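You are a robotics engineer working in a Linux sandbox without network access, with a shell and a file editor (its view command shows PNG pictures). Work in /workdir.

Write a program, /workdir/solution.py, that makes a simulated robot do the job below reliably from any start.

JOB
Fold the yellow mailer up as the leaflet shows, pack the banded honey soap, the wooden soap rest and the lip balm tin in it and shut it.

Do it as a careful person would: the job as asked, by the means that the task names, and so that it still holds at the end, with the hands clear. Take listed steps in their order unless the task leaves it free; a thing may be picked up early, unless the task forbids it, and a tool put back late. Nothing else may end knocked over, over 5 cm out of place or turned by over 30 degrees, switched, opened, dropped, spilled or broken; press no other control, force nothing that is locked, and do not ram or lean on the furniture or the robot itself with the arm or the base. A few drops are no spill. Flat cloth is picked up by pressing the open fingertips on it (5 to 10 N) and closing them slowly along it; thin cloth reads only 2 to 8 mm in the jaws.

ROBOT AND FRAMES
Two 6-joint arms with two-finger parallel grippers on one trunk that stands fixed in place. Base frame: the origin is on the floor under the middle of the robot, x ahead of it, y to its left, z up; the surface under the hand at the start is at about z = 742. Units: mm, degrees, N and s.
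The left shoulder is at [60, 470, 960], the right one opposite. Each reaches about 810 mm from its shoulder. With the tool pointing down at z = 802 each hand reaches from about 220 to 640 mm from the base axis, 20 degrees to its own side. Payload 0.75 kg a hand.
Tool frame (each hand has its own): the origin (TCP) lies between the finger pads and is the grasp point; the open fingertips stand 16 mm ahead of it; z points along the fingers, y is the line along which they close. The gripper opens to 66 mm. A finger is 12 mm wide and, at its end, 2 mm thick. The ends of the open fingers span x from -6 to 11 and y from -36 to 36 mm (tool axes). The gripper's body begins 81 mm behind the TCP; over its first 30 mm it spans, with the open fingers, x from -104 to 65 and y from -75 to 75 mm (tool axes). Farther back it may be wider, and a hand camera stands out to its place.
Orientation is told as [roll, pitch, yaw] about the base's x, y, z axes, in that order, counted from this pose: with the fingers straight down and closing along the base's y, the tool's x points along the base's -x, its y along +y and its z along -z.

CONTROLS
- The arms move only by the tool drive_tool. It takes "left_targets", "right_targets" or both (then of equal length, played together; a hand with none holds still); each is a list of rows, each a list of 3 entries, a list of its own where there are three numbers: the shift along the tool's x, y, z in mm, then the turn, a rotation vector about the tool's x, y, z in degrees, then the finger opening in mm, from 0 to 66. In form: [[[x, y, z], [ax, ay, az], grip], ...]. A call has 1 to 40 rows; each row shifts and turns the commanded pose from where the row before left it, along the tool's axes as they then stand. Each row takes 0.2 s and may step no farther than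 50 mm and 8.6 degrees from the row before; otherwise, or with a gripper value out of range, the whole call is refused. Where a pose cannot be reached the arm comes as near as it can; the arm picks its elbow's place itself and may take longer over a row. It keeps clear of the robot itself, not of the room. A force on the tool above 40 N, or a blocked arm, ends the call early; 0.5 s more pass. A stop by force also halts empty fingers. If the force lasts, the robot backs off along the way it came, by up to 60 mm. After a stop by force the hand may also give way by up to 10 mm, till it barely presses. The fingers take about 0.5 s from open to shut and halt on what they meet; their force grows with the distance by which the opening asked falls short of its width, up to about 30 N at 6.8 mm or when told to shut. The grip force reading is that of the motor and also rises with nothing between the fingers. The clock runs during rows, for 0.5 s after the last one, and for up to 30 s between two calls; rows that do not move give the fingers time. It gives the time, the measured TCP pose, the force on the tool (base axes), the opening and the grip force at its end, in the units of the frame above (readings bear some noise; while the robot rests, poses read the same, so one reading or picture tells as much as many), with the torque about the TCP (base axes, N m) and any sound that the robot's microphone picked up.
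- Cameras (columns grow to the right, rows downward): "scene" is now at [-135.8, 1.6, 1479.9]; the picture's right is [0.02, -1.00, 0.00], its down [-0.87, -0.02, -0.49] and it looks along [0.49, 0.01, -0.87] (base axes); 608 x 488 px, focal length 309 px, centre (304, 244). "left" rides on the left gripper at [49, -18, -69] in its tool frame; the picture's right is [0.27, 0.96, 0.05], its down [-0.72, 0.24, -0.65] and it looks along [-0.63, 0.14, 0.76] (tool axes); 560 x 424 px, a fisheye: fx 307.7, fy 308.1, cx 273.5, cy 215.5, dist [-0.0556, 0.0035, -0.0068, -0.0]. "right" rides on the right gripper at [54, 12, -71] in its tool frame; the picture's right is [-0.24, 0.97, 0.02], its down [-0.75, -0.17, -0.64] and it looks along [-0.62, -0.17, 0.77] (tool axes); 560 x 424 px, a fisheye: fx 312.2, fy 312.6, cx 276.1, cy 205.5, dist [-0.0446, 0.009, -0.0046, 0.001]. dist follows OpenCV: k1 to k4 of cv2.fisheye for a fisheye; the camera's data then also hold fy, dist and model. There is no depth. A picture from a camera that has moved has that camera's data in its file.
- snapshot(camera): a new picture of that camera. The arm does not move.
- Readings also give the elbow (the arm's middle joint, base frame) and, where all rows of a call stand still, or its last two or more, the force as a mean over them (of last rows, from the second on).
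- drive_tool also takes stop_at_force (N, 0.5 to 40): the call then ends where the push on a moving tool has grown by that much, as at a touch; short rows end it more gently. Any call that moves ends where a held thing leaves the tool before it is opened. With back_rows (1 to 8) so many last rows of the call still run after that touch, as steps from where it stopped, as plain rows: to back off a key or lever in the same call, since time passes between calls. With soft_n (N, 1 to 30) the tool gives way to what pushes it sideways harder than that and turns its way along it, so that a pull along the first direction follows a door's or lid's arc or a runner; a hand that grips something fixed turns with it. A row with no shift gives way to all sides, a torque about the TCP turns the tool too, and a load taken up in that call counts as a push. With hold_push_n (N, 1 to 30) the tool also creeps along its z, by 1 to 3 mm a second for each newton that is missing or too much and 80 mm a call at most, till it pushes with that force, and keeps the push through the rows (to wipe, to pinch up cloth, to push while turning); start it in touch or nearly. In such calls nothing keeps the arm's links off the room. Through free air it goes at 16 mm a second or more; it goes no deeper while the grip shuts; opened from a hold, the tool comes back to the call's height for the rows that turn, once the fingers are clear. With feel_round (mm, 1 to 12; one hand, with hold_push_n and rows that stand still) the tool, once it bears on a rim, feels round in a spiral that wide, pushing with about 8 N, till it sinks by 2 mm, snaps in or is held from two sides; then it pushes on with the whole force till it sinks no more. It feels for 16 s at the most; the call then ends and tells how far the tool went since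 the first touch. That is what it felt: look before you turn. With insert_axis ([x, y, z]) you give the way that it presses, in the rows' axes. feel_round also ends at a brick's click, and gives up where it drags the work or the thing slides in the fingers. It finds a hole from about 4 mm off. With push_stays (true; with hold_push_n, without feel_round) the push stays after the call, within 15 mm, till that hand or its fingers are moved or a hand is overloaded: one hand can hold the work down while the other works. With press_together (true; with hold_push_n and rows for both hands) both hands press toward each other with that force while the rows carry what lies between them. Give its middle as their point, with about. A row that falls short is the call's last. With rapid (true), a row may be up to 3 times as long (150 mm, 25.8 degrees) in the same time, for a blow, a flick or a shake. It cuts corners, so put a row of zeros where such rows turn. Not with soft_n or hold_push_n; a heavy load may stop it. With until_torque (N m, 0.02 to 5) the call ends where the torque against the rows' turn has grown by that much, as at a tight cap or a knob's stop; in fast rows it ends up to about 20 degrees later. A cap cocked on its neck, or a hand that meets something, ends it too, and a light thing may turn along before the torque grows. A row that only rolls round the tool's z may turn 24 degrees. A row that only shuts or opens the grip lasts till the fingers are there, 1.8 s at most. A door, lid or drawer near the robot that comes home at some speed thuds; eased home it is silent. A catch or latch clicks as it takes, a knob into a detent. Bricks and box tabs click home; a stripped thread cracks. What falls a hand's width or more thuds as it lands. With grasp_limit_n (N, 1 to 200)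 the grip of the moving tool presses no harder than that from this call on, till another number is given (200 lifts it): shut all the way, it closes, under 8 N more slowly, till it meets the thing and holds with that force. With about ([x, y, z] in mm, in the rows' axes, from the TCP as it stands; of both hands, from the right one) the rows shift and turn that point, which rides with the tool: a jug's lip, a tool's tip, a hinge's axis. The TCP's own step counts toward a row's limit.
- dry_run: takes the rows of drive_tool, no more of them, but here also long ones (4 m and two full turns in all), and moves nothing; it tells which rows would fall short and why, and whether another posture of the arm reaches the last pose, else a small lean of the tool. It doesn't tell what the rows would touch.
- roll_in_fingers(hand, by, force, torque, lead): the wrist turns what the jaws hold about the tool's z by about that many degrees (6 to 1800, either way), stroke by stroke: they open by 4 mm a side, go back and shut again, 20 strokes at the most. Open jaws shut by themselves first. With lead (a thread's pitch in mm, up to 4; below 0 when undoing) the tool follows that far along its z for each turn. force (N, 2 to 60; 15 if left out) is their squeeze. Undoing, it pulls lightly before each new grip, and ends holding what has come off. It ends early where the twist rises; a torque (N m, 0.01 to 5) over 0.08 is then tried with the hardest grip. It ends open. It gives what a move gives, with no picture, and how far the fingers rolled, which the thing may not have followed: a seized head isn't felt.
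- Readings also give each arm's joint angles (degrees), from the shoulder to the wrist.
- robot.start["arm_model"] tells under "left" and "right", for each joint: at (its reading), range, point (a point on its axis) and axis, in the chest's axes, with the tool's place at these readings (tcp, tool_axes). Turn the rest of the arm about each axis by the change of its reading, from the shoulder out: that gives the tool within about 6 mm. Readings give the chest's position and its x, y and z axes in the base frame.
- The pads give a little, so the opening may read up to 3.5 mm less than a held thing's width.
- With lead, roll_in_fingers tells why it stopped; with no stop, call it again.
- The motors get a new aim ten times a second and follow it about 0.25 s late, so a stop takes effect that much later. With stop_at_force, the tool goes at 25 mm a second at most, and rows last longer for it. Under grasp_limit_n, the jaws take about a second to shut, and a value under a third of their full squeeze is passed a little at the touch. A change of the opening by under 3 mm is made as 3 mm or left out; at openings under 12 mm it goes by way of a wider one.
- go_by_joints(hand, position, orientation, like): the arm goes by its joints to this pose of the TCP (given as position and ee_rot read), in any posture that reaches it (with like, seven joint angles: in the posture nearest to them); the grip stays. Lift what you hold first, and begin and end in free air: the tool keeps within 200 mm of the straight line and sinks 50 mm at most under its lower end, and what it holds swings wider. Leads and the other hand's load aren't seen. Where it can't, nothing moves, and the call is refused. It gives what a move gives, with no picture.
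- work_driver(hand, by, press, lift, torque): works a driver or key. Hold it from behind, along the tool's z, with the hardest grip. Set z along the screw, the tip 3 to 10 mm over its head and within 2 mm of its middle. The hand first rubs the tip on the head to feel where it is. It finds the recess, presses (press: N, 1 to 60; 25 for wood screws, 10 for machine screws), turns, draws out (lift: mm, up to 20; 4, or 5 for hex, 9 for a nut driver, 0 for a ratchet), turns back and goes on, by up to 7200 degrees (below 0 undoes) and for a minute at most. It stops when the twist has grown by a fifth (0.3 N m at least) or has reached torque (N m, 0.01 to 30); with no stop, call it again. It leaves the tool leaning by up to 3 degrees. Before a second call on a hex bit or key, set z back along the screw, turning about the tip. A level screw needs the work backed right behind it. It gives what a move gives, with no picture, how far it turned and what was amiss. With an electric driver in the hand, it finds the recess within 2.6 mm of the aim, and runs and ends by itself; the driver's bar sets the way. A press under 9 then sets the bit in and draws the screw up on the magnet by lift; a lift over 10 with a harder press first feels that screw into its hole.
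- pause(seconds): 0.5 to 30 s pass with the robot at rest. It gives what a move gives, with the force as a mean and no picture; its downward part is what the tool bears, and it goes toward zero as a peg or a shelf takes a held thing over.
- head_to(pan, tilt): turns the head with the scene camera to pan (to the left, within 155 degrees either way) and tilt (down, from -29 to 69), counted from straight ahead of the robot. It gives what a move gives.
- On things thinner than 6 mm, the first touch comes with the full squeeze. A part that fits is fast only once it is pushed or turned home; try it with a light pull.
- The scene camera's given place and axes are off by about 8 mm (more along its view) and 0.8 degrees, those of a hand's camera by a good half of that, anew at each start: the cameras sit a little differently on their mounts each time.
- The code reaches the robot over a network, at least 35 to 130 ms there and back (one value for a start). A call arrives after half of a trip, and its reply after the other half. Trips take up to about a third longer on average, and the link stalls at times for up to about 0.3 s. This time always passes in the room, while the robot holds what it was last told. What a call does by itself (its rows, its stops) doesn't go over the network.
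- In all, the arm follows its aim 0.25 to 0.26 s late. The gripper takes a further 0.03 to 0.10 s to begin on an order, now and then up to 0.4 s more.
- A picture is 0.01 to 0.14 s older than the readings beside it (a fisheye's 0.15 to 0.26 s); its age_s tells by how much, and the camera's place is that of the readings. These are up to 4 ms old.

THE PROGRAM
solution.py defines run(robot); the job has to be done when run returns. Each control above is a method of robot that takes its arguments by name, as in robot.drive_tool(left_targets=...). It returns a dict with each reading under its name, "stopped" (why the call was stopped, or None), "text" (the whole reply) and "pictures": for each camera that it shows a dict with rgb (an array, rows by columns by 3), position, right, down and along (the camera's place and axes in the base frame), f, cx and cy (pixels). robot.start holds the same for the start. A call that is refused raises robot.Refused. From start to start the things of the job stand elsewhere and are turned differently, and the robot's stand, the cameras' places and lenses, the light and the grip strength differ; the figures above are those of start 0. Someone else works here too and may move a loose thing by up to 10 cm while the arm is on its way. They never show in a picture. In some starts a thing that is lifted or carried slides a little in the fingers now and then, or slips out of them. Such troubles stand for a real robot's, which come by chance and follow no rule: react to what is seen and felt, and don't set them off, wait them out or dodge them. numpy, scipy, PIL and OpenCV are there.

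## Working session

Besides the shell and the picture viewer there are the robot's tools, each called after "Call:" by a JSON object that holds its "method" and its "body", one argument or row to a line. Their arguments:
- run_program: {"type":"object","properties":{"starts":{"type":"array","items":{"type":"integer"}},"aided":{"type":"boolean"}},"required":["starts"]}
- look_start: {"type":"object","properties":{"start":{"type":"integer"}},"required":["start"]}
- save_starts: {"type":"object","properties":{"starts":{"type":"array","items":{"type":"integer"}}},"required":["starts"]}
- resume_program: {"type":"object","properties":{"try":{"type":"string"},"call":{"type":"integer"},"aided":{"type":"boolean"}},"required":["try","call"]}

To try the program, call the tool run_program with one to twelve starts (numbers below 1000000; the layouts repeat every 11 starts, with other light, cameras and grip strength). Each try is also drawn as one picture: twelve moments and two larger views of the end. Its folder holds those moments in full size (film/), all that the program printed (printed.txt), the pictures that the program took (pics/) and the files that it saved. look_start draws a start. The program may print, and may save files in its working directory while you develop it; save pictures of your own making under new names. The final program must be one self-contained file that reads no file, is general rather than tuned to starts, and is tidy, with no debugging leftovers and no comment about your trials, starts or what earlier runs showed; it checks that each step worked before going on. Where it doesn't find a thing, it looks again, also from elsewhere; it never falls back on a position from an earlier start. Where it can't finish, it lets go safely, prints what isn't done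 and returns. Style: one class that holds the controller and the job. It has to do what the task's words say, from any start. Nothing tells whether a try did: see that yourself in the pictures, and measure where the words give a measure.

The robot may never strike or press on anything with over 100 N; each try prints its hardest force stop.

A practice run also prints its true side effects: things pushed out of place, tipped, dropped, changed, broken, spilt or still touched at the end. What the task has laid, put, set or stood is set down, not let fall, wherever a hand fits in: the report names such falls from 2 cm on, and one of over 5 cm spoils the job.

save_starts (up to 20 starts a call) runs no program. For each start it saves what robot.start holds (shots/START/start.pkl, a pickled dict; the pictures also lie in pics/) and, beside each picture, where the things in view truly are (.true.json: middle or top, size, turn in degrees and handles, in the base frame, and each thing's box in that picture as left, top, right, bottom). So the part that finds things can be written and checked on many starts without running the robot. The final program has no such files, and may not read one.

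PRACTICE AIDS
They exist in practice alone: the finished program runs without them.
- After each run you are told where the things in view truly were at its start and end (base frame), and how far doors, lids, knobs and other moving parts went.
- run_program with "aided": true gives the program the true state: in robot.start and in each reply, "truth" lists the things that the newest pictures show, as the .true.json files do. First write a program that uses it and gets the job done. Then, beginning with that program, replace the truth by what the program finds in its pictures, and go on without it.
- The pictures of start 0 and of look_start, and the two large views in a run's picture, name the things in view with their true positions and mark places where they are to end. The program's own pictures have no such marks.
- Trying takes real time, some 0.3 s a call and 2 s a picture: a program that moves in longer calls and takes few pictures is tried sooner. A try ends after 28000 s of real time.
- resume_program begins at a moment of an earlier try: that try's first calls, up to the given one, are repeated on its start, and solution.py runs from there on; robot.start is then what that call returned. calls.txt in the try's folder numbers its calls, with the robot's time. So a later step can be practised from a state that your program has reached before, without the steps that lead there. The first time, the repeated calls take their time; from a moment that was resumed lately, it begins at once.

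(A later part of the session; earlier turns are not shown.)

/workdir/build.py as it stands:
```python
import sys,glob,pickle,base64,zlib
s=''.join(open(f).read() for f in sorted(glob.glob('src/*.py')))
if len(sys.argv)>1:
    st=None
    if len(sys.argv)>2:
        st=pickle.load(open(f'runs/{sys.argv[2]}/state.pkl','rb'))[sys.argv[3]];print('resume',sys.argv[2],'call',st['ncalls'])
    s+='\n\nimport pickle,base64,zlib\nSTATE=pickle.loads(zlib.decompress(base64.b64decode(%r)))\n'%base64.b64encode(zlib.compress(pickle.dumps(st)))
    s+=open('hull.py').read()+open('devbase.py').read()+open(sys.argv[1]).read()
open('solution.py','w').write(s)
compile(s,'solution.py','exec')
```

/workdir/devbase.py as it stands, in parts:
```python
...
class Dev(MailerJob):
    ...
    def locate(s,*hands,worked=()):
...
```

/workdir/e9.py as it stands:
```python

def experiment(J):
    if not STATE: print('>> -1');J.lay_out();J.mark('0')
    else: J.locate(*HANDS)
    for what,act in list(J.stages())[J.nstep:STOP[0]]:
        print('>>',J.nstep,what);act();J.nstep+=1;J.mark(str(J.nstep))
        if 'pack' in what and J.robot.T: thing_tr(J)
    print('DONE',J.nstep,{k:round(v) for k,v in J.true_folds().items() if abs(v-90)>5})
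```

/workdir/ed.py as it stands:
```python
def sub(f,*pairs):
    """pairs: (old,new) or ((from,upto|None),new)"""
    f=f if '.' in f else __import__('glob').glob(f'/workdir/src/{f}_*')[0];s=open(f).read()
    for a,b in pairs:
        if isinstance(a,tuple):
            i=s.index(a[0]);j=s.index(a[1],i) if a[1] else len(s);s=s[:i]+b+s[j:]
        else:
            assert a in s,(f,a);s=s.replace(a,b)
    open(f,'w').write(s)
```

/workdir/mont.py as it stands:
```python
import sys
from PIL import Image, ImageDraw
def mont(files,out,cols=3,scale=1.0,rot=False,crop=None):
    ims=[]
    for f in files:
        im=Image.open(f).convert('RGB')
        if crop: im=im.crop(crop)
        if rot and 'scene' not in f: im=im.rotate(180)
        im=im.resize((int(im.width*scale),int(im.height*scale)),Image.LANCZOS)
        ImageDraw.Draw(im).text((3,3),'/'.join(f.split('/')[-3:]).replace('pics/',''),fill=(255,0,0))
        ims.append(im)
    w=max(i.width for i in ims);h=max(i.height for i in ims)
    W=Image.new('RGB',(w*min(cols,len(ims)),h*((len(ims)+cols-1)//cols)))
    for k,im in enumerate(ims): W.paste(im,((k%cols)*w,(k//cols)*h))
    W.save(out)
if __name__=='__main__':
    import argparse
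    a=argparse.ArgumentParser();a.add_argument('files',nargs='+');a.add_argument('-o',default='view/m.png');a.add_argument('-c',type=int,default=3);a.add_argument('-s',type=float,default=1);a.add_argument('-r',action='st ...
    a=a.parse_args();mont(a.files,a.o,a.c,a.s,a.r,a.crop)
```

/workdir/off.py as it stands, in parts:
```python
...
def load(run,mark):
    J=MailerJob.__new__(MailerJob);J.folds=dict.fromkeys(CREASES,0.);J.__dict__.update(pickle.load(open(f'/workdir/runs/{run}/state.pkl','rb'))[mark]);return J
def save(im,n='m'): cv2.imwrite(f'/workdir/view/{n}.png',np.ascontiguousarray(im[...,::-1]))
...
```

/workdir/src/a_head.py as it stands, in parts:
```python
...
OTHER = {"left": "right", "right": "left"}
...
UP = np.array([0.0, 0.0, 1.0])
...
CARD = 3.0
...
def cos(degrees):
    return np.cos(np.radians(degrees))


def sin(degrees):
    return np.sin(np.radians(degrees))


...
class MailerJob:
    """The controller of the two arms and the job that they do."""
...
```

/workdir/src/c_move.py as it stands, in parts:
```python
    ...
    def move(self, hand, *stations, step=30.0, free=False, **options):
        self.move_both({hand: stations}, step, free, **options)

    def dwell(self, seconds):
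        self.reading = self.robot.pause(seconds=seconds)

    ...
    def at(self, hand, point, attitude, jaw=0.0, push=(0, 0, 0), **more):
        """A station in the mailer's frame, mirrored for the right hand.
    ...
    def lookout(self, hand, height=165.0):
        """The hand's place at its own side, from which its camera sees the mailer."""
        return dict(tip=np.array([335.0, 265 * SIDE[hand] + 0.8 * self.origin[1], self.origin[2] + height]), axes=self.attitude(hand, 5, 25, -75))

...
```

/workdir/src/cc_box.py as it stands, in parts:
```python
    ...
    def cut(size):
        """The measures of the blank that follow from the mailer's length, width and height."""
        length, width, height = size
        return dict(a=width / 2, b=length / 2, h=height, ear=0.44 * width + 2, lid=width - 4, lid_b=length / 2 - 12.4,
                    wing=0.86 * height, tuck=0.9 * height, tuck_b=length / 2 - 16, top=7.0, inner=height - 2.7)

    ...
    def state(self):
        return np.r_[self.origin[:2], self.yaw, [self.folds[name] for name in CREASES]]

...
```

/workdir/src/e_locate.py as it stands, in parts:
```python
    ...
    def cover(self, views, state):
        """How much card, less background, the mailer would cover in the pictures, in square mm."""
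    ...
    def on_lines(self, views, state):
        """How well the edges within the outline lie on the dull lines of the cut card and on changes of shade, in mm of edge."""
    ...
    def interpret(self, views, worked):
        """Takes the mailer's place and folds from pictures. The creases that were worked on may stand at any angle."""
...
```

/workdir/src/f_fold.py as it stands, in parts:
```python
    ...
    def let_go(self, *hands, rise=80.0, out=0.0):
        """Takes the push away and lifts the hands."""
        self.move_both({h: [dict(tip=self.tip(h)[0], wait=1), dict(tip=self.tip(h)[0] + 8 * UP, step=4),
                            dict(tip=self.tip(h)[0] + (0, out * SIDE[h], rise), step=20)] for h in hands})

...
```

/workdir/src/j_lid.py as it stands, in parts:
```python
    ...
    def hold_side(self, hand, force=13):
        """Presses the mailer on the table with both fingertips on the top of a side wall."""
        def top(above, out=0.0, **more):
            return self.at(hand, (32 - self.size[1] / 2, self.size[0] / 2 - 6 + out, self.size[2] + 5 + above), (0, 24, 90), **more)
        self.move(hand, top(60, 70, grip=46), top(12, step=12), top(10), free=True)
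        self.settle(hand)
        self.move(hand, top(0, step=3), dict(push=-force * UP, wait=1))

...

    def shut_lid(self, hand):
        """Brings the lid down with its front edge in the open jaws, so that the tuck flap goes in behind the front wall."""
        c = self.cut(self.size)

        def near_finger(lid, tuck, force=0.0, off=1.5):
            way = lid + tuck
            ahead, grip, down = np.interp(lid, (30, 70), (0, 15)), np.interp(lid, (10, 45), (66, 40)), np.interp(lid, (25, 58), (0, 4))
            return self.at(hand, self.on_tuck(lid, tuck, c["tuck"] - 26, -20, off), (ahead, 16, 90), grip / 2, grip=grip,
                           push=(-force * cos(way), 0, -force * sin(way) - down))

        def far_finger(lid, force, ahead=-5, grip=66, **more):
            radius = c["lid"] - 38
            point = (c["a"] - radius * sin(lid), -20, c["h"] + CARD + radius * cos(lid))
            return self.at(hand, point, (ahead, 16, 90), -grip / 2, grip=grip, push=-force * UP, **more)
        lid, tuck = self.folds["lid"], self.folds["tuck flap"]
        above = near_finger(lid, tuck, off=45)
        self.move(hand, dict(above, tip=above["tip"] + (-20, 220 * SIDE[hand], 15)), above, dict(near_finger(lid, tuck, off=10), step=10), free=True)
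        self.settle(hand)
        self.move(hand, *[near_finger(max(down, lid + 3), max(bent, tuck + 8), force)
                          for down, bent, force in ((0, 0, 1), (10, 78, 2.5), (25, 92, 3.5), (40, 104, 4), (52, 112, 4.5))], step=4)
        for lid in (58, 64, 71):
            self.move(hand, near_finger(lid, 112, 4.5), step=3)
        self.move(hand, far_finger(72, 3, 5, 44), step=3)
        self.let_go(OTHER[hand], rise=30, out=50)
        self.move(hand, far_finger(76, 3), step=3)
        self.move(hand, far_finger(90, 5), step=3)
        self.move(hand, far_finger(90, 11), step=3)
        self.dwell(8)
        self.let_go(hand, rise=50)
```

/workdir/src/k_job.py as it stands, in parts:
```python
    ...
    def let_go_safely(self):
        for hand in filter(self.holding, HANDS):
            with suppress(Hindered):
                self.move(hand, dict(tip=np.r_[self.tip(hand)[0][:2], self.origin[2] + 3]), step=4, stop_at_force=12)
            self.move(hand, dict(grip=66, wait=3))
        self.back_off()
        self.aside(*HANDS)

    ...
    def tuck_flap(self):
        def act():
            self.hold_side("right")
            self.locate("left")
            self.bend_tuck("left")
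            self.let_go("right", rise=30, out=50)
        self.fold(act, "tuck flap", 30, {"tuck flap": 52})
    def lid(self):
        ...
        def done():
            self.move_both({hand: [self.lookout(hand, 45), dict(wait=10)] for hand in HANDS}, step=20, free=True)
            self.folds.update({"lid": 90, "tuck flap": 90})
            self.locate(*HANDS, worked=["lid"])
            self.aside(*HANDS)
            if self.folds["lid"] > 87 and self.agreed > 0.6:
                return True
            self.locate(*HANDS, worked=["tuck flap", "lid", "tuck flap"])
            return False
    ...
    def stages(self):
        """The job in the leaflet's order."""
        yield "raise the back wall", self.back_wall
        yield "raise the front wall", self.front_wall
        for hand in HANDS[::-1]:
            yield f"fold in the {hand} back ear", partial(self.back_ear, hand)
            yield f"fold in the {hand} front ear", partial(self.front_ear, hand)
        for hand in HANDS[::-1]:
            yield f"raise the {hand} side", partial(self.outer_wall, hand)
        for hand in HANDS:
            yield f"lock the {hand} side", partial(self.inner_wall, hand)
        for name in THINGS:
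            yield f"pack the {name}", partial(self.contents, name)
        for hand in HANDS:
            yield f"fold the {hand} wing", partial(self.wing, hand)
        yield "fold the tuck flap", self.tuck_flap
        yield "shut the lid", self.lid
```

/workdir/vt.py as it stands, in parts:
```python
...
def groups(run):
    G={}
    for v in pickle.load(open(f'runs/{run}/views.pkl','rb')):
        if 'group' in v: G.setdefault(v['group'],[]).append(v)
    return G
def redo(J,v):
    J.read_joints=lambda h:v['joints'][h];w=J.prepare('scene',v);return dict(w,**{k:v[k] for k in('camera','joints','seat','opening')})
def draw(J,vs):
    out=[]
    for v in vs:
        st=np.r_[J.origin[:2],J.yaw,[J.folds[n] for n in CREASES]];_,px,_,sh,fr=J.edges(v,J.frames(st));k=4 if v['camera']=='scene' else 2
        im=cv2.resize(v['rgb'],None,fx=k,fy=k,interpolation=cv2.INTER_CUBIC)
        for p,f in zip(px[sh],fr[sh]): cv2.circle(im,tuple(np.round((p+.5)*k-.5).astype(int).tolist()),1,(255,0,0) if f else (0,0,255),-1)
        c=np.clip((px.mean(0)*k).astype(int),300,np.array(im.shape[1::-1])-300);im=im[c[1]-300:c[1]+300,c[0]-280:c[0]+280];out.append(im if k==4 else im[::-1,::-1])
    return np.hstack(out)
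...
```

```bash
cd /workdir && head -2 runs/066_start5/printed.txt; ./s 066_start5 16 16 170 | grep -v back_off | head -40
```

```text
489 loc a0.83 376,0,-5 lid47 VERR tf90/64
492 loc a0.85 376,0,-5 lid48 tf64
>> 16
493 hold_side: R[-14 -79 98] m[10 8 20] F[-2 -2 1] g46:0 <fp3/lid -1,fp0/rlw -1> box[0 6 0] y-1 fw=89 lfe=90 liw=89 llw=102 low=90 lwt=90 lid=49 riw=88 rlw=102 row=90 rwt
497 hold_side: R[-26 -89 64] m[-2 -2 -5] F[1 3 11] g46:0 <fp0/row -1,fp0/rwt -1,fp0/riw 2,fm0/rfe 3,fm0/row -1,fm0/rwt -1> box[-1 6 0] y-2 lid=47
499 loc a0.76 374,6,-6 lid46
500 shut_lid: L[-39 -17 132] m[-5 3 -10] F[-2 4 0] g40:0 <fm0/lid -1> 
503 shut_lid: L[-16 -18 107] m[4 1 1] F[-3 2 2] g40:1 <fp0/tf -1> box[4 1 0] y-1 lid=57 tf=113
504 shut_lid: L[-16 -17 98] m[7 2 3] F[-2 -2 2] g41:2 <fp0/tf -1> box[6 1 0] y-2 lid=62
505 shut_lid: L[-17 -17 93] m[8 2 7] F[-2 -2 4] g41:3 <fp0/tf -1> box[6 1 0] y-2 lid=66
506 shut_lid: L[-18 -18 80] m[9 2 6] F[-5 1 7] g41:4 <fp15/lid -1,fp6/tf -1> box[7 1 0] y-3 lid=77
507 shut_lid: L[-25 -18 88] m[8 2 2] F[-1 3 2] g44:1 <fm0/lid 1> box[7 1 0] y-3 lid=71 tf=103
509 shut_lid: L[-39 -20 89] m[6 0 3] F[-1 3 2] g66:0 <fm0/lid 0> box[3 0 0] y-4 lid=73
510 shut_lid: L[-43 -19 70] m[4 0 1] F[1 0 3] g66:0 <fm0/lid 0> box[3 0 0] y-4 lid=90 tf=90
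511 shut_lid: L[-43 -19 67] m[4 1 -1] F[0 2 12] g66:0 <fm0/lid -1> box[3 0 0] y-4 lid=91 tf=88
515 done: L[-64 253 45] m[4 -5 0] F[0 0 2] g66:0 R[-17 -261 45] m[-7 8 0] F[1 1 1] g66:0 box[3 0 0] y-4 
518 loc a0.84 377,5,-10 lid89
DONE
. 
```

```bash
cd /workdir && cat > t.py <<'E'
from vt import *
J=load('064_start5','17');G=groups('066_start5');vs=[redo(J,v) for v in G[518]];J.folds.update({'lid':90,'tuck flap':90});J.interpret(vs,['lid']);save(draw(J,vs[1:]))
st=J.state()
for a in range(78,96,2): st[5]=a;print(a,round(J.cover(vs,st)),round(J.on_lines(vs,st)),end='; ')
E
python3 t.py
```

```text
78 58004 116; 80 58367 116; 82 58619 87; 84 58805 68; 86 59023 41; 88 59166 81; 90 59154 163; 92 59154 190; 94 59154 132; 
```

View /workdir/view/m.png

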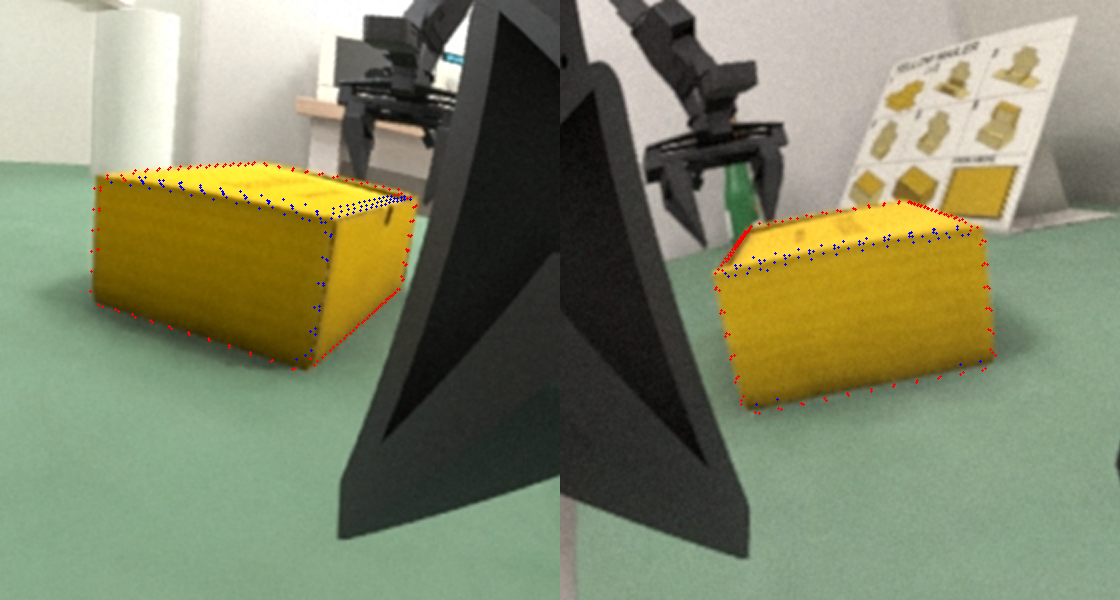

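```bash
cd /workdir && python3 - <<'E'
from ed import sub
sub('j',(('\n        def far_finger','        lid, tuck = self.folds'),''),
(('        self.move(hand, far_finger(72, 3, 5, 44), step=3)',None),'''        self.move(hand, self.on_lid(hand, 72, 3, 5, 44), step=3)
        self.let_go(OTHER[hand], rise=30, out=50)

    def on_lid(self, hand, lid, force, ahead=-5, grip=66):
        """A station with the far fingertip on the lid when it stands at this angle."""
        c = self.cut(self.size)
        radius = c["lid"] - 38
        point = (c["a"] - radius * sin(lid), -20, c["h"] + CARD + radius * cos(lid))
        return self.at(hand, point, (ahead, 16, 90), -grip / 2, grip=grip, push=-force * UP)

    def press_lid(self, hand):
        self.move(hand, *[self.on_lid(hand, lid, force) for lid, force in ((76, 3), (90, 5), (90, 11))], step=3)
        self.dwell(8)
        self.let_go(hand, rise=50)
'''),('def shut_lid','def tuck_in'))
sub('k',('''            self.hold_side("right")
            self.locate("left")
            self.shut_lid("left")
''','''            if self.folds["lid"] < 70:
                self.hold_side("right")
                self.locate("left")
                self.tuck_in("left")
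            else:
                above = self.on_lid("left", 70, 0)
                self.move("left", dict(above, tip=above["tip"] + 50 * UP), free=True)
            self.press_lid("left")
'''),('self.folds["lid"] > 87','self.folds["lid"] > 86'),
('''        """The job in the leaflet's order."""
''','''        """The job in the leaflet's order."""
        yield "lay the blank out", self.lay_out
'''),
('''        yield "shut the lid", self.lid
''','''        yield "shut the lid", self.lid

    def run(self):
        stages = list(self.stages())
        try:
            while stages:
                stages[0][1]()
                del stages[0]
        except (Unfinished, self.robot.Refused) as trouble:
            with suppress(Unfinished, self.robot.Refused):
                self.let_go_safely()
            print(f"Stopped: {trouble}. Not done: {', '.join(what for what, _ in stages)}.")


def run(robot):
    MailerJob(robot).run()
'''))
sub('e9.py',('list(J.stages())[J.nstep:STOP[0]]','list(J.stages())[1:][J.nstep:STOP[0]]'))
E
python3 build.py e9.py
```

```text
(no output)
```

Call:
{"method": "run_program", "body": {
  "starts": [6,7,8,9,10],
  "aided": true
}}

```text
start 6: the program ran to its end; ended at 1158 s after 475 calls; force stops 0; side effects: none; picture: runs/067_start6/film.png
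truly, at the start (base frame, mm): yellow mailer middle [333.0, 129.0, 747.0], turned -94.0 degrees; banded honey soap middle [392.0, 418.0, 756.0], turned 119.0 degrees; yellow mailer inside top [337.0, 128.0, 748.0], turned -94.0 degrees; wooden soap rest middle [506.0, -208.0, 754.0], turned 25.0 degrees; lip balm tin middle [343.0, -194.0, 754.0], turned -85.0 degrees; yellow mailer left back ear middle [425.0, 244.0, 747.0], turned to 0.0 degrees (shut 90.0, open 0.0); yellow mailer left inner wall middle [346.0, 322.0, 747.0], turned to 0.0 degrees (shut 90.0, open 0.0); yellow mailer left lid wing middle [510.0, 227.0, 747.0], turned to 0.0 degrees (shut 90.0, open 0.0); yellow mailer left wall top middle [344.0, 290.0, 747.0], turned to 0.0 degrees (shut 90.0, open 0.0); yellow mailer left outer wall middle [342.0, 258.0, 747.0], turned to -0.0 degrees (shut 90.0, open 0.0); yellow mailer right inner wall middle [320.0, -65.0, 747.0], turned to 0.0 degrees (shut 90.0, open 0.0); yellow mailer right wall top middle [322.0, -33.0, 747.0], turned to 0.0 degrees (shut 90.0, open 0.0); yellow mailer right outer wall middle [325.0, -1.0, 747.0], turned to -0.0 degrees (shut 90.0, open 0.0); yellow mailer right front ear middle [241.0, 13.0, 747.0], turned to -0.0 degrees (shut 90.0, open 0.0); yellow mailer right back ear middle [409.0, 2.0, 747.0], turned to 0.0 degrees (shut 90.0, open 0.0); kitchen roll middle [406.0, 653.0, 860.0], turned -84.0 degrees
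truly, at the end (base frame, mm): yellow mailer right wall top middle [375.0, -98.0, 805.0], turned to 92.7 degrees (shut 90.0, open 0.0); yellow mailer left wall top middle [383.0, 96.0, 805.0], turned to 92.0 degrees (shut 90.0, open 0.0); yellow mailer right outer wall middle [375.0, -101.0, 776.0], turned to 89.5 degrees (shut 90.0, open 0.0); yellow mailer left outer wall middle [383.0, 99.0, 776.0], turned to 89.5 degrees (shut 90.0, open 0.0); yellow mailer right inner wall middle [375.0, -94.0, 776.0], turned to 86.6 degrees (shut 90.0, open 0.0); yellow mailer left inner wall middle [382.0, 92.0, 776.0], turned to 87.3 degrees (shut 90.0, open 0.0); yellow mailer lid middle [379.0, -1.0, 802.0], turned to 91.1 degrees (shut 90.0, open 0.0); yellow mailer front wall middle [322.0, 1.0, 775.0], turned to 89.1 degrees (shut 90.0, open 0.0); soda crystals tub middle [632.0, -362.0, 801.0], turned 115.0 degrees; kitchen roll middle [406.0, 653.0, 860.0], turned -84.0 degrees
truly, parts that move: yellow mailer left back ear turns from 90 (shut) to 0 (open) degrees: 0 at the start, -0.1 to 172 on the way, 89.5 at the end; yellow mailer left inner wall turns from 90 (shut) to 0 (open) degrees: 0 at the start, 0 to 109.9 on the way, 87.3 at the end; yellow mailer left lid wing turns from 90 (shut) to 0 (open) degrees: 0 at the start, 0 to 164.7 on the way, 95.4 at the end; yellow mailer left wall top turns from 90 (shut) to 0 (open) degrees: 0 at the start, 0 to 98.8 on the way, 92 at the end; yellow mailer left outer wall turns from 90 (shut) to 0 (open) degrees: -0 at the start, -2.3 to 90.5 on the way, 89.5 at the end; yellow mailer right inner wall turns from 90 (shut) to 0 (open) degrees: 0 at the start, 0 to 109.2 on the way, 86.6 at the end; yellow mailer right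 wall top turns from 90 (shut) to 0 (open) degrees: 0 at the start, 0 to 98.1 on the way, 92.7 at the end; yellow mailer right outer wall turns from 90 (shut) to 0 (open) degrees: -0 at the start, -0.1 to 90.5 on the way, 89.5 at the end

start 7: the program ran to its end; ended at 1073 s after 438 calls; force stops 0; side effects: none; picture: runs/067_start7/film.png
truly, at the start (base frame, mm): yellow mailer middle [315.0, -46.0, 746.0], turned -92.0 degrees; banded honey soap middle [414.0, 356.0, 756.0], turned 8.0 degrees; yellow mailer inside top [320.0, -46.0, 747.0], turned -92.0 degrees; wooden soap rest middle [434.0, -347.0, 753.0], turned 163.0 degrees; lip balm tin middle [307.0, -301.0, 753.0], turned -76.0 degrees; yellow mailer left outer wall middle [320.0, 89.0, 746.0], turned to -0.0 degrees (shut 90.0, open 0.0); yellow mailer left back ear middle [403.0, 77.0, 746.0], turned to 0.0 degrees (shut 90.0, open 0.0); yellow mailer left wall top middle [321.0, 122.0, 746.0], turned to 0.0 degrees (shut 90.0, open 0.0); yellow mailer left inner wall middle [322.0, 155.0, 746.0], turned to 0.0 degrees (shut 90.0, open 0.0); yellow mailer left front ear middle [236.0, 83.0, 746.0], turned to -0.0 degrees (shut 90.0, open 0.0); yellow mailer back wall middle [401.0, -49.0, 746.0], turned to -0.0 degrees (shut 90.0, open 0.0); yellow mailer right wall top middle [310.0, -214.0, 746.0], turned to 0.0 degrees (shut 90.0, open 0.0); yellow mailer right inner wall middle [308.0, -246.0, 746.0], turned to 0.0 degrees (shut 90.0, open 0.0); yellow mailer right back ear middle [395.0, -175.0, 746.0], turned to 0.0 degrees (shut 90.0, open 0.0); yellow mailer right outer wall middle [311.0, -181.0, 746.0], turned to 0.0 degrees (shut 90.0, open 0.0); yellow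 mailer left lid wing middle [488.0, 64.0, 746.0], turned to 0.0 degrees (shut 90.0, open 0.0)
truly, at the end (base frame, mm): yellow mailer right wall top middle [361.0, -98.0, 805.0], turned to 89.5 degrees (shut 90.0, open 0.0); yellow mailer left wall top middle [367.0, 106.0, 805.0], turned to 90.7 degrees (shut 90.0, open 0.0); yellow mailer right outer wall middle [361.0, -101.0, 776.0], turned to 89.5 degrees (shut 90.0, open 0.0); yellow mailer left outer wall middle [367.0, 109.0, 776.0], turned to 89.5 degrees (shut 90.0, open 0.0); yellow mailer right inner wall middle [362.0, -94.0, 776.0], turned to 89.8 degrees (shut 90.0, open 0.0); yellow mailer left inner wall middle [367.0, 102.0, 776.0], turned to 88.6 degrees (shut 90.0, open 0.0); yellow mailer lid middle [365.0, 4.0, 803.0], turned to 91.2 degrees (shut 90.0, open 0.0); yellow mailer front wall middle [309.0, 6.0, 775.0], turned to 89.1 degrees (shut 90.0, open 0.0)
truly, parts that move: yellow mailer left outer wall turns from 90 (shut) to 0 (open) degrees: -0 at the start, -2.7 to 90.5 on the way, 89.5 at the end; yellow mailer left back ear turns from 90 (shut) to 0 (open) degrees: 0 at the start, 0 to 172 on the way, 89.5 at the end; yellow mailer left wall top turns from 90 (shut) to 0 (open) degrees: 0 at the start, 0 to 99 on the way, 90.7 at the end; yellow mailer left inner wall turns from 90 (shut) to 0 (open) degrees: 0 at the start, 0 to 108.2 on the way, 88.6 at the end; yellow mailer left front ear turns from 90 (shut) to 0 (open) degrees: -0 at the start, -72.1 to 172 on the way, 89.5 at the end; yellow mailer back wall turns from 90 (shut) to 0 (open) degrees: -0 at the start, -0 to 137.5 on the way, 91.3 at the end; yellow mailer right wall top turns from 90 (shut) to 0 (open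) degrees: 0 at the start, 0 to 98.9 on the way, 89.5 at the end; yellow mailer right inner wall turns from 90 (shut) to 0 (open) degrees: 0 at the start, 0 to 101.4 on the way, 89.8 at the end

start 8: the program ran to its end; ended at 821 s after 331 calls; force stops 1, the hardest at 40 N; side effects: none; picture: runs/067_start8/film.png
truly, at the start (base frame, mm): yellow mailer middle [359.0, 61.0, 737.0], turned -83.0 degrees; banded honey soap middle [392.0, 392.0, 746.0], turned 99.0 degrees; yellow mailer inside top [363.0, 61.0, 739.0], turned -83.0 degrees; wooden soap rest middle [529.0, -192.0, 744.0], turned -116.0 degrees; lip balm tin middle [343.0, -193.0, 745.0], turned -103.0 degrees; yellow mailer left inner wall middle [337.0, 246.0, 737.0], turned to 0.0 degrees (shut 90.0, open 0.0); yellow mailer left wall top middle [341.0, 215.0, 737.0], turned to 0.0 degrees (shut 90.0, open 0.0); yellow mailer right inner wall middle [381.0, -124.0, 737.0], turned to 0.0 degrees (shut 90.0, open 0.0); yellow mailer left outer wall middle [345.0, 184.0, 737.0], turned to -0.0 degrees (shut 90.0, open 0.0); yellow mailer right wall top middle [377.0, -94.0, 737.0], turned to 0.0 degrees (shut 90.0, open 0.0); yellow mailer left back ear middle [426.0, 186.0, 737.0], turned to 0.0 degrees (shut 90.0, open 0.0); yellow mailer right outer wall middle [374.0, -63.0, 737.0], turned to -0.0 degrees (shut 90.0, open 0.0); yellow mailer left front ear middle [265.0, 167.0, 737.0], turned to -0.0 degrees (shut 90.0, open 0.0); yellow mailer right front ear middle [292.0, -65.0, 737.0], turned to -0.0 degrees (shut 90.0, open 0.0); yellow mailer right back ear middle [453.0, -46.0, 737.0], turned to 0.0 degrees (shut 90.0, open 0.0); yellow mailer left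 lid wing middle [510.0, 184.0, 737.0], turned to 0.0 degrees (shut 90.0, open 0.0)
truly, at the end (base frame, mm): yellow mailer middle [385.0, -71.0, 790.0], turned -61.0 degrees; banded honey soap middle [392.0, 392.0, 746.0], turned 99.0 degrees; yellow mailer inside top [387.0, -70.0, 787.0], turned -61.0 degrees; wooden soap rest middle [549.0, -214.0, 744.0], turned 1.0 degrees; lip balm tin middle [342.0, -300.0, 745.0], turned -63.0 degrees; yellow mailer right front ear middle [448.0, -141.0, 832.0], turned to 92.5 degrees (shut 90.0, open 0.0); yellow mailer right outer wall middle [456.0, -168.0, 794.0], turned to 34.3 degrees (shut 90.0, open 0.0); yellow mailer right wall top middle [484.0, -182.0, 798.0], turned to 12.8 degrees (shut 90.0, open 0.0); yellow mailer front wall middle [396.0, -65.0, 854.0], turned to 79.9 degrees (shut 90.0, open 0.0); yellow mailer right inner wall middle [513.0, -189.0, 804.0], turned to 1.2 degrees (shut 90.0, open 0.0); yellow mailer left wall top middle [362.0, 66.0, 801.0], turned to 35.5 degrees (shut 90.0, open 0.0); yellow mailer right back ear middle [465.0, -135.0, 761.0], turned to 86.2 degrees (shut 90.0, open 0.0); yellow mailer left inner wall middle [386.0, 52.0, 805.0], turned to 67.3 degrees (shut 90.0, open 0.0); yellow mailer left outer wall middle [349.0, 39.0, 795.0], turned to 51.6 degrees (shut 90.0, open 0.0); yellow mailer left front ear middle [358.0, 22.0, 832.0], turned to 87.4 degrees (shut 90.0, open 0.0); yellow mailer left lid wing middle [441.0, 80.0, 737.0], turned to 0.1 degrees (shut 90.0, open 0.0)
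truly, parts that move: yellow mailer left inner wall turns from 90 (shut) to 0 (open) degrees: 0 at the start, 0 to 113.7 on the way, 67.3 at the end; yellow mailer left wall top turns from 90 (shut) to 0 (open) degrees: 0 at the start, 0 to 74.5 on the way, 35.5 at the end; yellow mailer right inner wall turns from 90 (shut) to 0 (open) degrees: 0 at the start, 0 to 5 on the way, 1.2 at the end; yellow mailer left outer wall turns from 90 (shut) to 0 (open) degrees: -0 at the start, -1.8 to 90.6 on the way, 51.6 at the end; yellow mailer right wall top turns from 90 (shut) to 0 (open) degrees: 0 at the start, 0 to 20.7 on the way, 12.8 at the end; yellow mailer left back ear turns from 90 (shut) to 0 (open) degrees: 0 at the start, -0.1 to 172 on the way, 81.5 at the end; yellow mailer right outer wall turns from 90 (shut) to 0 (open) degrees: -0 at the start, -0.5 to 84.9 on the way, 34.3 at the end; yellow mailer left front ear turns from 90 (shut) to 0 (open) degrees: -0 at the start, -21.6 to 172 on the way, 87.4 at the end

start 9: the program ran to its end; ended at 1199 s after 493 calls; force stops 0; side effects: none; picture: runs/067_start9/film.png
truly, at the start (base frame, mm): yellow mailer middle [364.0, 71.0, 732.0], turned -77.0 degrees; banded honey soap middle [410.0, 439.0, 742.0], turned 116.0 degrees; yellow mailer inside top [368.0, 72.0, 734.0], turned -77.0 degrees; wooden soap rest middle [544.0, -169.0, 740.0], turned -102.0 degrees; lip balm tin middle [427.0, -184.0, 739.0], turned -75.0 degrees; yellow mailer right front ear middle [310.0, -72.0, 732.0], turned to -0.0 degrees (shut 90.0, open 0.0); yellow mailer right wall top middle [402.0, -96.0, 732.0], turned to 0.0 degrees (shut 90.0, open 0.0); yellow mailer right inner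 wall middle [410.0, -129.0, 732.0], turned to 0.0 degrees (shut 90.0, open 0.0); yellow mailer right outer wall middle [395.0, -63.0, 732.0], turned to 0.0 degrees (shut 90.0, open 0.0); yellow mailer right back ear middle [475.0, -34.0, 732.0], turned to 0.0 degrees (shut 90.0, open 0.0); yellow mailer front wall middle [280.0, 52.0, 732.0], turned to 0.0 degrees (shut 90.0, open 0.0); yellow mailer left outer wall middle [334.0, 205.0, 732.0], turned to -0.0 degrees (shut 90.0, open 0.0); yellow mailer left wall top middle [326.0, 238.0, 732.0], turned to 0.0 degrees (shut 90.0, open 0.0); yellow mailer left back ear middle [419.0, 214.0, 732.0], turned to 0.0 degrees (shut 90.0, open 0.0); yellow mailer left inner wall middle [319.0, 271.0, 732.0], turned to 0.0 degrees (shut 90.0, open 0.0); yellow mailer left front ear middle [253.0, 176.0, 732.0], turned to -0.0 degrees (shut 90.0, open 0.0)
truly, at the end (base frame, mm): yellow mailer right wall top middle [359.0, -117.0, 794.0], turned to 91.8 degrees (shut 90.0, open 0.0); yellow mailer left wall top middle [357.0, 89.0, 794.0], turned to 89.7 degrees (shut 90.0, open 0.0); yellow mailer right outer wall middle [359.0, -120.0, 763.0], turned to 89.6 degrees (shut 90.0, open 0.0); yellow mailer right inner wall middle [359.0, -113.0, 763.0], turned to 87.5 degrees (shut 90.0, open 0.0); yellow mailer left outer wall middle [357.0, 93.0, 763.0], turned to 89.6 degrees (shut 90.0, open 0.0); yellow mailer left inner wall middle [357.0, 86.0, 764.0], turned to 89.6 degrees (shut 90.0, open 0.0); yellow mailer lid middle [358.0, -14.0, 792.0], turned to 91.2 degrees (shut 90.0, open 0.0); yellow mailer front wall middle [302.0, -14.0, 763.0], turned to 89.2 degrees (shut 90.0, open 0.0); kitchen roll middle [433.0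, 637.0, 846.0], turned -45.0 degrees; mailer leaflet middle [735.0, 425.0, 864.0], turned -74.0 degrees
truly, parts that move: yellow mailer right front ear turns from 90 (shut) to 0 (open) degrees: -0 at the start, -61.8 to 172 on the way, 89.5 at the end; yellow mailer right wall top turns from 90 (shut) to 0 (open) degrees: 0 at the start, 0 to 98.1 on the way, 91.8 at the end; yellow mailer right inner wall turns from 90 (shut) to 0 (open) degrees: 0 at the start, 0 to 100.3 on the way, 87.5 at the end; yellow mailer right outer wall turns from 90 (shut) to 0 (open) degrees: 0 at the start, 0 to 90.4 on the way, 89.6 at the end; yellow mailer right back ear turns from 90 (shut) to 0 (open) degrees: 0 at the start, 0 to 172 on the way, 89.5 at the end; yellow mailer front wall turns from 90 (shut) to 0 (open) degrees: 0 at the start, -17.6 to 155.8 on the way, 89.2 at the end; yellow mailer left outer wall turns from 90 (shut) to 0 (open) degrees: -0 at the start, -1.8 to 90.5 on the way, 89.6 at the end; yellow mailer left wall top turns from 90 (shut) to 0 (open) degrees: 0 at the start, 0 to 98.2 on the way, 89.7 at the end

start 10: the program ran to its end; ended at 1020 s after 427 calls; force stops 0; side effects: none; picture: runs/067_start10/film.png
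truly, at the start (base frame, mm): yellow mailer middle [368.0, 118.0, 733.0], turned -85.0 degrees; banded honey soap middle [434.0, 523.0, 742.0], turned 175.0 degrees; yellow mailer inside top [373.0, 118.0, 734.0], turned -85.0 degrees; wooden soap rest middle [546.0, -174.0, 740.0], turned -18.0 degrees; lip balm tin middle [383.0, -188.0, 741.0], turned -109.0 degrees; yellow mailer right inner wall middle [384.0, -73.0, 733.0], turned to 0.0 degrees (shut 90.0, open 0.0); yellow mailer right wall top middle [382.0, -43.0, 733.0], turned to 0.0 degrees (shut 90.0, open 0.0); yellow mailer right outer wall middle [379.0, -12.0, 733.0], turned to -0.0 degrees (shut 90.0, open 0.0); yellow mailer right front ear middle [297.0, -12.0, 733.0], turned to -0.0 degrees (shut 90.0, open 0.0); yellow mailer left back ear middle [440.0, 248.0, 733.0], turned to 0.0 degrees (shut 90.0, open 0.0); yellow mailer left lid wing middle [524.0, 243.0, 733.0], turned to 0.0 degrees (shut 90.0, open 0.0); yellow mailer right back ear middle [460.0, 2.0, 733.0], turned to 0.0 degrees (shut 90.0, open 0.0); yellow mailer left wall top middle [355.0, 279.0, 733.0], turned to 0.0 degrees (shut 90.0, open 0.0); yellow mailer left inner wall middle [353.0, 310.0, 733.0], turned to 0.0 degrees (shut 90.0, open 0.0); yellow mailer left outer wall middle [358.0, 248.0, 733.0], turned to -0.0 degrees (shut 90.0, open 0.0); yellow mailer front wall middle [286.0, 111.0, 733.0], turned to 0.0 degrees (shut 90.0, open 0.0)
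truly, at the end (base frame, mm): yellow mailer middle [374.0, 3.0, 733.0], turned -88.0 degrees; banded honey soap middle [514.0, 553.0, 742.0], turned 174.0 degrees; yellow mailer inside top [378.0, 3.0, 734.0], turned -88.0 degrees; wooden soap rest middle [543.0, -213.0, 740.0], turned 0.0 degrees; lip balm tin middle [445.0, -263.0, 741.0], turned -110.0 degrees; yellow mailer right lid wing middle [433.0, -107.0, 842.0], turned to 0.1 degrees (shut 90.0, open 0.0); yellow mailer left lid wing middle [426.0, 116.0, 842.0], turned to 0.1 degrees (shut 90.0, open 0.0); yellow mailer right wall top middle [377.0, -97.0, 788.0], turned to 92.7 degrees (shut 90.0, open 0.0); yellow mailer left wall top middle [371.0, 102.0, 788.0], turned to 92.6 degrees (shut 90.0, open 0.0); yellow mailer right outer wall middle [377.0, -100.0, 761.0], turned to 89.5 degrees (shut 90.0, open 0.0); yellow mailer left outer wall middle [371.0, 106.0, 761.0], turned to 89.5 degrees (shut 90.0, open 0.0); yellow mailer right inner wall middle [377.0, -93.0, 761.0], turned to 86.5 degrees (shut 90.0, open 0.0); yellow mailer left inner wall middle [371.0, 99.0, 761.0], turned to 86.7 degrees (shut 90.0, open 0.0); yellow mailer tuck flap middle [431.0, 4.0, 920.0], turned to -0.0 degrees (shut 90.0, open 0.0); yellow mailer lid middle [430.0, 4.0, 842.0], turned to -0.8 degrees (shut 90.0, open 0.0); yellow mailer front wall middle [318.0, 1.0, 760.0], turned to 89.3 degrees (shut 90.0, open 0.0)
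truly, parts that move: yellow mailer right inner wall turns from 90 (shut) to 0 (open) degrees: 0 at the start, 0 to 103.3 on the way, 86.5 at the end; yellow mailer right wall top turns from 90 (shut) to 0 (open) degrees: 0 at the start, 0 to 98.9 on the way, 92.7 at the end; yellow mailer right outer wall turns from 90 (shut) to 0 (open) degrees: -0 at the start, -0.6 to 90.5 on the way, 89.5 at the end; yellow mailer right front ear turns from 90 (shut) to 0 (open) degrees: -0 at the start, -55.5 to 172 on the way, 89.5 at the end; yellow mailer left back ear turns from 90 (shut) to 0 (open) degrees: 0 at the start, 0 to 172 on the way, 89.5 at the end; yellow mailer left lid wing turns from 90 (shut) to 0 (open) degrees: 0 at the start, 0 to 0.1 on the way, 0.1 at the end; yellow mailer right back ear turns from 90 (shut) to 0 (open) degrees: 0 at the start, 0 to 172 on the way, 89.5 at the end; yellow mailer left wall top turns from 90 (shut) to 0 (open) degrees: 0 at the start, 0 to 98.3 on the way, 92.6 at the end
```

```bash
cd /workdir; ./q 5 190 16 | grep -v -E "SURVEY|RETRY drawing"
```

```text
## 067_start10
8: 319 loc a0.89 384,-1,1 fw84 bw90 low88 row45 rwt2 VERR fw84/88
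10: 357 HINDERED: the fingers missed the banded honey soap
10: RETRY packing the banded honey soap
10: 385 HINDERED: the fingers missed the banded honey soap
10: RETRY packing the banded honey soap
10: 413 HINDERED: the fingers missed the banded honey soap
10: RETRY packing the banded honey soap
10: EXC Unfinished('dev stop') [('contents', 'self.step("packing the " + name, partial(self.pack'), ('step', 'MailerJob.step(s,what,a,done,**k)'), ('step', 'act()'), ('a', "if n[0]>DEVTRIES:
## 067_start6
16: DONE 17 {'left lid wing': 95, 'right lid wing': 96}
## 067_start7
16: DONE 17 {}
## 067_start8
1: !! 181 drive_tool ['stopped in row 4 (right hand): the force on the tool passed its limit at 40 N (the readings are from after the stop)']
1: 181 HINDERED raise_front: L[-8 -34 32] m[0 0 0] F[0 -1 4] g24:0 <fm0/fw 0> R[10 -71 7] m[0 0 0] F[0 -1 0] g0:0 <fm0/base 2,fm33/fw 0,fm42/rfe -1> box[4 1 0] y0 t0 fw=144 lfe=-22 rfe=-22
1: 181 HINDERED: a hand was stopped on its way
1: 193 loc a0.86 396,11,-2 fw81 bw71 lfe-6 rfe100 VERR rfe100/-7
2: 198 loc a0.73 398,13,-3 fw81 bw61 VERR rfe100/-7
2: 207 loc a0.87 398,11,-3 fw81 bw59 rbe95 VERR rfe100/-7
3: 212 loc a0.73 384,5,0 fw75 bw60 VERR rfe100/-7
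3: RETRY folding the right front ear
8: EXC Hindered('the mailer was lost from sight') [('step', 'if done():'), ('done', 'self.locate(*HANDS, worked=creases[:1])'), ('locate', 'r=MailerJob.locate(s,*hands,worked=worked)'), ('lo
## 067_start9
16: 462 loc a0.60 360,-13,1 lid54 VERR tf90/66
16: RETRY shutting the lid
16: DONE 17 {'left lid wing': 95}
```

```bash
cd /workdir && ./s 067_start8 1 1 150 | head -5; for s in 6 7 9 10; do ./s 067_start$s 1 1 190 | grep -E "ise_front.* R" ; done; ./s 067_start8 7 8 170 | tail -19; echo; ./s 067_start10 10 10 150 | head -8; echo; ./s 067_start9 16 16 150 | grep -E "tuck_in|press_lid|loc|!!" | head -24
```

```text
>> 1 raise the front wall
175 hold: R[8 -74 5] m[-1 2 1] F[-6 -6 21] g0:26 <fp0/base 0,fm0/base 0> bw=71
177 loc a0.80 388,10,1 fw60 bw71
178 ise_front: L[-77 -40 27] m[4 3 -5] F[0 -1 1] g66:0 
179 ise_front: L[-34 -34 47] m[-5 -3 -2] F[-4 2 0] g25:2 <fm0/fw -1> box[1 2 0] y0 fw=104
191 ise_front: L[-7 -36 30] m[-7 -4 7] F[-9 7 21] g24:1 <fm0/fw 0> R[11 -76 5] m[2 2 1] F[-2 -2 6] g0:23 <fp0/base 1,fp30/fw 3,fm0/base 0,fm33/fw 0,fm51/rfe -1> box[5 0 0] y-1 fw=148 lfe=-28
154 ise_front: L[-3 -45 32] m[-6 -7 8] F[-11 8 23] g24:0 <fm0/fw -1> R[16 -84 5] m[4 0 1] F[-2 -3 10] g0:26 <fp0/base 1,fm0/base 0> box[2 1 0] y-1 fw=149 lfe=-33 rfe=-33
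184 ise_front: L[-1 -44 31] m[-5 -5 6] F[-10 8 24] g24:1 <fm0/fw -1> R[17 -83 5] m[3 1 1] F[-2 -1 8] g0:19 <fp0/base 1,fm0/base 0,fm33/fw 1,fm42/rfe 1> box[6 2 0] y-2 fw=149 lfe=-33 rfe=-33
197 ise_front: L[-7 -41 30] m[-5 -6 8] F[-11 8 22] g25:1 <fm0/fw -1> R[9 -77 5] m[2 2 1] F[0 0 6] g0:23 <fp0/base 1,fm0/base 0,fm33/fw 0,fm51/rfe -1> box[2 2 0] y-1 fw=147 lfe=-27 rfe=-27
300 ront_wall: R[-55 -54 26] m[4 -7 -5] F[-2 -1 1] g44:0 fw=80 low=46
301 ront_wall: R[-52 -49 31] m[3 -2 -1] F[0 -3 0] g2:33 <fp0/fw 0,fm0/fw -1> box[3 5 5] y1 t3 bw=66 fw=87
302 ront_wall: R[-54 -52 26] m[1 -5 -6] F[-1 -1 5] g2:33 <fp0/fw 0,fm0/fw -1> box[0 2 1] y1 fw=90
307 loc a0.88 387,6,-1 fw81 bw65 low46 lwt2 row43 rwt13
309 back_wall: R[26 -98 28] m[1 -3 -2] F[1 3 2] g2:33 <fp6/rbe -1,fm0/rbe 1> box[0 -4 0] y0 bw=91 fw=80 rbe=90
311 loc a0.71 387,1,-1 fw81 bw90 low44 lwt2 row44 rwt14
313 roll_side: L[-1 108 70] m[5 4 0] F[-3 5 4] g66:0 <fp0/liw 0> box[6 -7 0] y0 lbe=93 liw=11 low=91 lwt=44 rbe=92
314 roll_side: L[1 96 50] m[6 1 3] F[0 2 5] g66:0 <fp0/liw 1> box[6 -7 0] y0 liw=40 lwt=74
315 roll_side: L[-6 80 12] m[0 -1 -1] F[-1 1 1] g37:1 <fp0/liw 1,fm0/low 2> box[4 -3 0] y0 lbe=91 lfe=89 liw=78 low=88
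316 lock_side: L[-5 96 12] m[1 2 -2] F[2 -4 -3] g10:1 <fp0/liw 0,fm0/lfe 2,fm0/low 0,fm51/lwt 3> box[3 2 0] y-2 liw=112 low=90 lwt=67 rbe=87
317 lock_side: L[-13 101 12] m[-7 6 -8] F[1 -4 1] g10:1 <fp0/liw 0,fm0/lfe 3,fm0/low 0,fm48/lwt 2> box[-2 6 0] y-2 row=40
318 lock_side: L[-13 102 11] m[-7 7 -9] F[1 -3 0] g10:1 <fp0/liw 0,fm0/lfe 3,fm0/low 0,fm51/lwt 2> box[-2 7 0] y-2 row=38
319 lock_side: L[-13 101 12] m[-7 7 -8] F[0 -1 2] g10:2 <fp0/liw 0,fm0/low 0,fm51/lwt 3> box[-1 6 0] y-2 
320 lock_side: L[-13 101 11] m[-7 6 -9] F[1 -1 1] g10:1 <fp0/liw 0,fm0/lfe 3,fm0/low 0,fm51/lwt 2> box[0 6 0] y-2 
321 lock_side: L[-13 100 12] m[-7 6 -8] F[0 -1 2] g10:1 <fp0/liw 1,fm0/lfe 2,fm0/low -1,fm48/lwt 1> box[0 6 0] y-3 
322 lock_side: L[-9 100 10] m[-3 5 -6] F[-1 1 1] g10:1 <fp0/liw 0,fm3/lfe 2,fm0/low 0,fm54/lwt 2> box[3 5 1] y-3 
326 _wall_top: L[-16 98 43] m[-4 7 -16] F[1 0 0] g0:25 <rail117/lid -1,rail90/llw -1,d405110/liw 0,fp51/low -1,fp63/lwt -1,fp69/liw -1,fm63/low 2,fm66/lwt 2,fm69/liw 2> b
EXC Hindered('the mailer was lost from sight') [('step', 'if done():'), ('done', 'self.locate(*HANDS, worked=creases[:1])'), ('locate', 'r=MailerJob.locate(s,*hands,worke
. 

>> 10 pack the banded honey soap
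348 pin soap 0.73>0.85 [445. 518.] y-5 w53 err[3.8 0.7] y0 w51.0
350 pin soap 0.85>0.84 [445. 518.] y-5 w53 err[3.8 0.7] y0 w51.0
355 pick: L[76 516 4] m[0 -1 -1] F[-1 0 1] g66:0 
356 pick: L[78 516 4] m[1 -1 -1] F[0 0 2] g0:24 
357 pick: L[77 520 102] m[0 3 2] F[2 0 -1] g66:0 
357 HINDERED: the fingers missed the banded honey soap
358 back_off: L[77 522 103] m[0 2 1] F[0 0 -2] g66:0 

444 loc a0.89 374,-8,-1 lid-3
449 tuck_in: L[-5 -17 104] m[13 3 0] F[0 -4 3] g40:3 <fp0/tf 0,fm0/lid -1> box[-1 1 0] y1 bw=91 lid=42 tf=132
450 tuck_in: L[-8 -17 97] m[15 3 3] F[-1 -2 7] g41:3 <fp0/tf 0,fm0/lid -1> box[-1 1 0] y1 lid=48
451 tuck_in: L[-9 -17 92] m[16 2 7] F[-2 0 8] g41:3 <fp0/tf 0,fm0/lid -1> box[-1 1 0] y1 lid=52 tf=134
452 tuck_in: L[-8 -18 81] m[18 2 8] F[-3 4 14] g41:6 <fp36/lid 0,fp36/tf 0,fm0/lid -1> box[-1 1 0] y1 lid=62 tf=141
453 tuck_in: L[-12 -16 88] m[20 4 3] F[5 1 6] g46:9 <fp33/lid 1,fp33/tf 1,fm0/lid -1> box[-4 2 0] y2 lid=56 tf=136
455 press_lid: L[-40 -21 70] m[6 -1 2] F[0 4 21] g66:0 <fm0/lid -1> box[-15 -2 0] y2 fw=91 lid=86 tf=59
462 loc a0.60 360,-13,1 lid54 VERR tf90/66
466 loc a0.76 359,-14,1 lid54 tf62
473 loc a0.79 358,-14,1 lid53
475 tuck_in: L[-43 -15 113] m[-2 5 -15] F[-1 2 2] g40:0 <fm0/lid 1> box[2 0 0] y1 lid=58
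479 tuck_in: L[-17 -18 100] m[4 1 2] F[-5 3 2] g41:1 <fp18/lid 3,fp0/tf -1> box[2 0 0] y1 lid=60 tf=116
480 tuck_in: L[-16 -18 97] m[7 2 3] F[-4 0 3] g41:2 <fp18/lid 0,fp9/tf -1> box[2 0 0] y1 lid=62 tf=120
481 tuck_in: L[-18 -18 88] m[7 2 3] F[-4 -1 2] g41:2 <fp18/lid -1,fp3/tf -1> box[2 0 0] y1 lid=67 rlw=96
482 tuck_in: L[-18 -18 80] m[8 1 7] F[-5 2 7] g41:2 <fp18/lid -1,fp15/tf -1> box[2 0 0] y1 lid=74
483 tuck_in: L[-23 -18 88] m[9 3 4] F[0 4 1] g46:4 <fp0/tf 1,fm0/lid -1> box[2 0 0] y1 lid=64 tf=110
485 press_lid: L[-43 -19 65] m[3 1 -3] F[1 0 10] g66:0 <fm0/lid -1> box[-3 -1 0] y0 fw=89 lid=91 rlw=95 tf=88
492 loc a0.78 355,-15,1 lid90
```

```bash
cd /workdir && ./s 067_start10 10 10 150 | grep -v back_off | sed -n '8,22p'; python3 - <<'E'
import pickle
V=pickle.load(open('/workdir/runs/067_start10/views.pkl','rb'))
for v in V:
    if v['n']>343 and v['camera']!='right': t=v['truth']['banded honey soap'];print(v['n'],v['camera'],t['centre'],t['yaw'],t['size'])
E
python3 mont.py runs/067_start10/pics/351_left.png $(ls runs/067_start10/pics/37[4-9]_left.png | tail -1) -s 0.8 -r
```

```text
371 loc a0.89 381,-2,1 lid0
RETRY packing the banded honey soap
375 pick: L[152 541 239] m[-3 2 -6] F[-2 0 0] g66:0 
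377 pin soap 0.67>0.84 [525. 547.] y-8 w53 err[3.8 -1.7] y-1 w51.0
379 pin soap 0.84>0.83 [525. 547.] y-8 w53 err[3.8 -1.7] y-1 w51.0
384 pick: L[167 547 24] m[10 2 19] F[-10 -3 23] g66:0 
385 pick: L[156 547 100] m[-2 2 0] F[1 -1 0] g66:0 
385 HINDERED: the fingers missed the banded honey soap
399 loc a0.93 380,-2,1 lid0
RETRY packing the banded honey soap
405 pin soap 0.66>0.84 [525. 547.] y-8 w53 err[3.8 -1.7] y-1 w51.0
407 pin soap 0.84>0.83 [525. 547.] y-8 w53 err[3.8 -1.7] y-1 w51.0
412 pick: L[166 549 23] m[10 3 18] F[-9 -4 24] g66:0 
413 pick: L[154 548 99] m[-3 3 -1] F[0 0 -1] g66:0 
413 HINDERED: the fingers missed the banded honey soap
344 scene [434.0, 523.0, 742.0] 175.0 [73.0, 51.0, 23.0]
348 left [434.0, 523.0, 742.0] 175.0 [73.0, 51.0, 23.0]
350 left [434.0, 523.0, 742.0] 175.0 [73.0, 51.0, 23.0]
369 scene [514.0, 553.0, 742.0] 174.0 [73.0, 51.0, 23.0]
370 left [514.0, 553.0, 742.0] 174.0 [73.0, 51.0, 23.0]
373 scene [514.0, 553.0, 742.0] 174.0 [73.0, 51.0, 23.0]
377 left [514.0, 553.0, 742.0] 174.0 [73.0, 51.0, 23.0]
379 left [514.0, 553.0, 742.0] 174.0 [73.0, 51.0, 23.0]
397 scene [514.0, 553.0, 742.0] 174.0 [73.0, 51.0, 23.0]
398 left [514.0, 553.0, 742.0] 174.0 [73.0, 51.0, 23.0]
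401 scene [514.0, 553.0, 742.0] 174.0 [73.0, 51.0, 23.0]
405 left [514.0, 553.0, 742.0] 174.0 [73.0, 51.0, 23.0]
407 left [514.0, 553.0, 742.0] 174.0 [73.0, 51.0, 23.0]
425 scene [514.0, 553.0, 742.0] 174.0 [73.0, 51.0, 23.0]
426 left [514.0, 553.0, 742.0] 174.0 [73.0, 51.0, 23.0]Traceback (most recent call last):
  File "/workdir/mont.py", line 19, in <module>
    a=a.parse_args();mont(a.files,a.o,a.c,a.s,a.r,a.crop)
                     ~~~~^^^^^^^^^^^^^^^^^^^^^^^^^^^^^^^^
  File "/workdir/mont.py", line 6, in mont
    im=Image.open(f).convert('RGB')
       ~~~~~~~~~~^^^
    fp = builtins.open(filename, "rb")
FileNotFoundError: [Errno 2] No such file or directory: 'runs/067_start10/pics/351_left.png'
```

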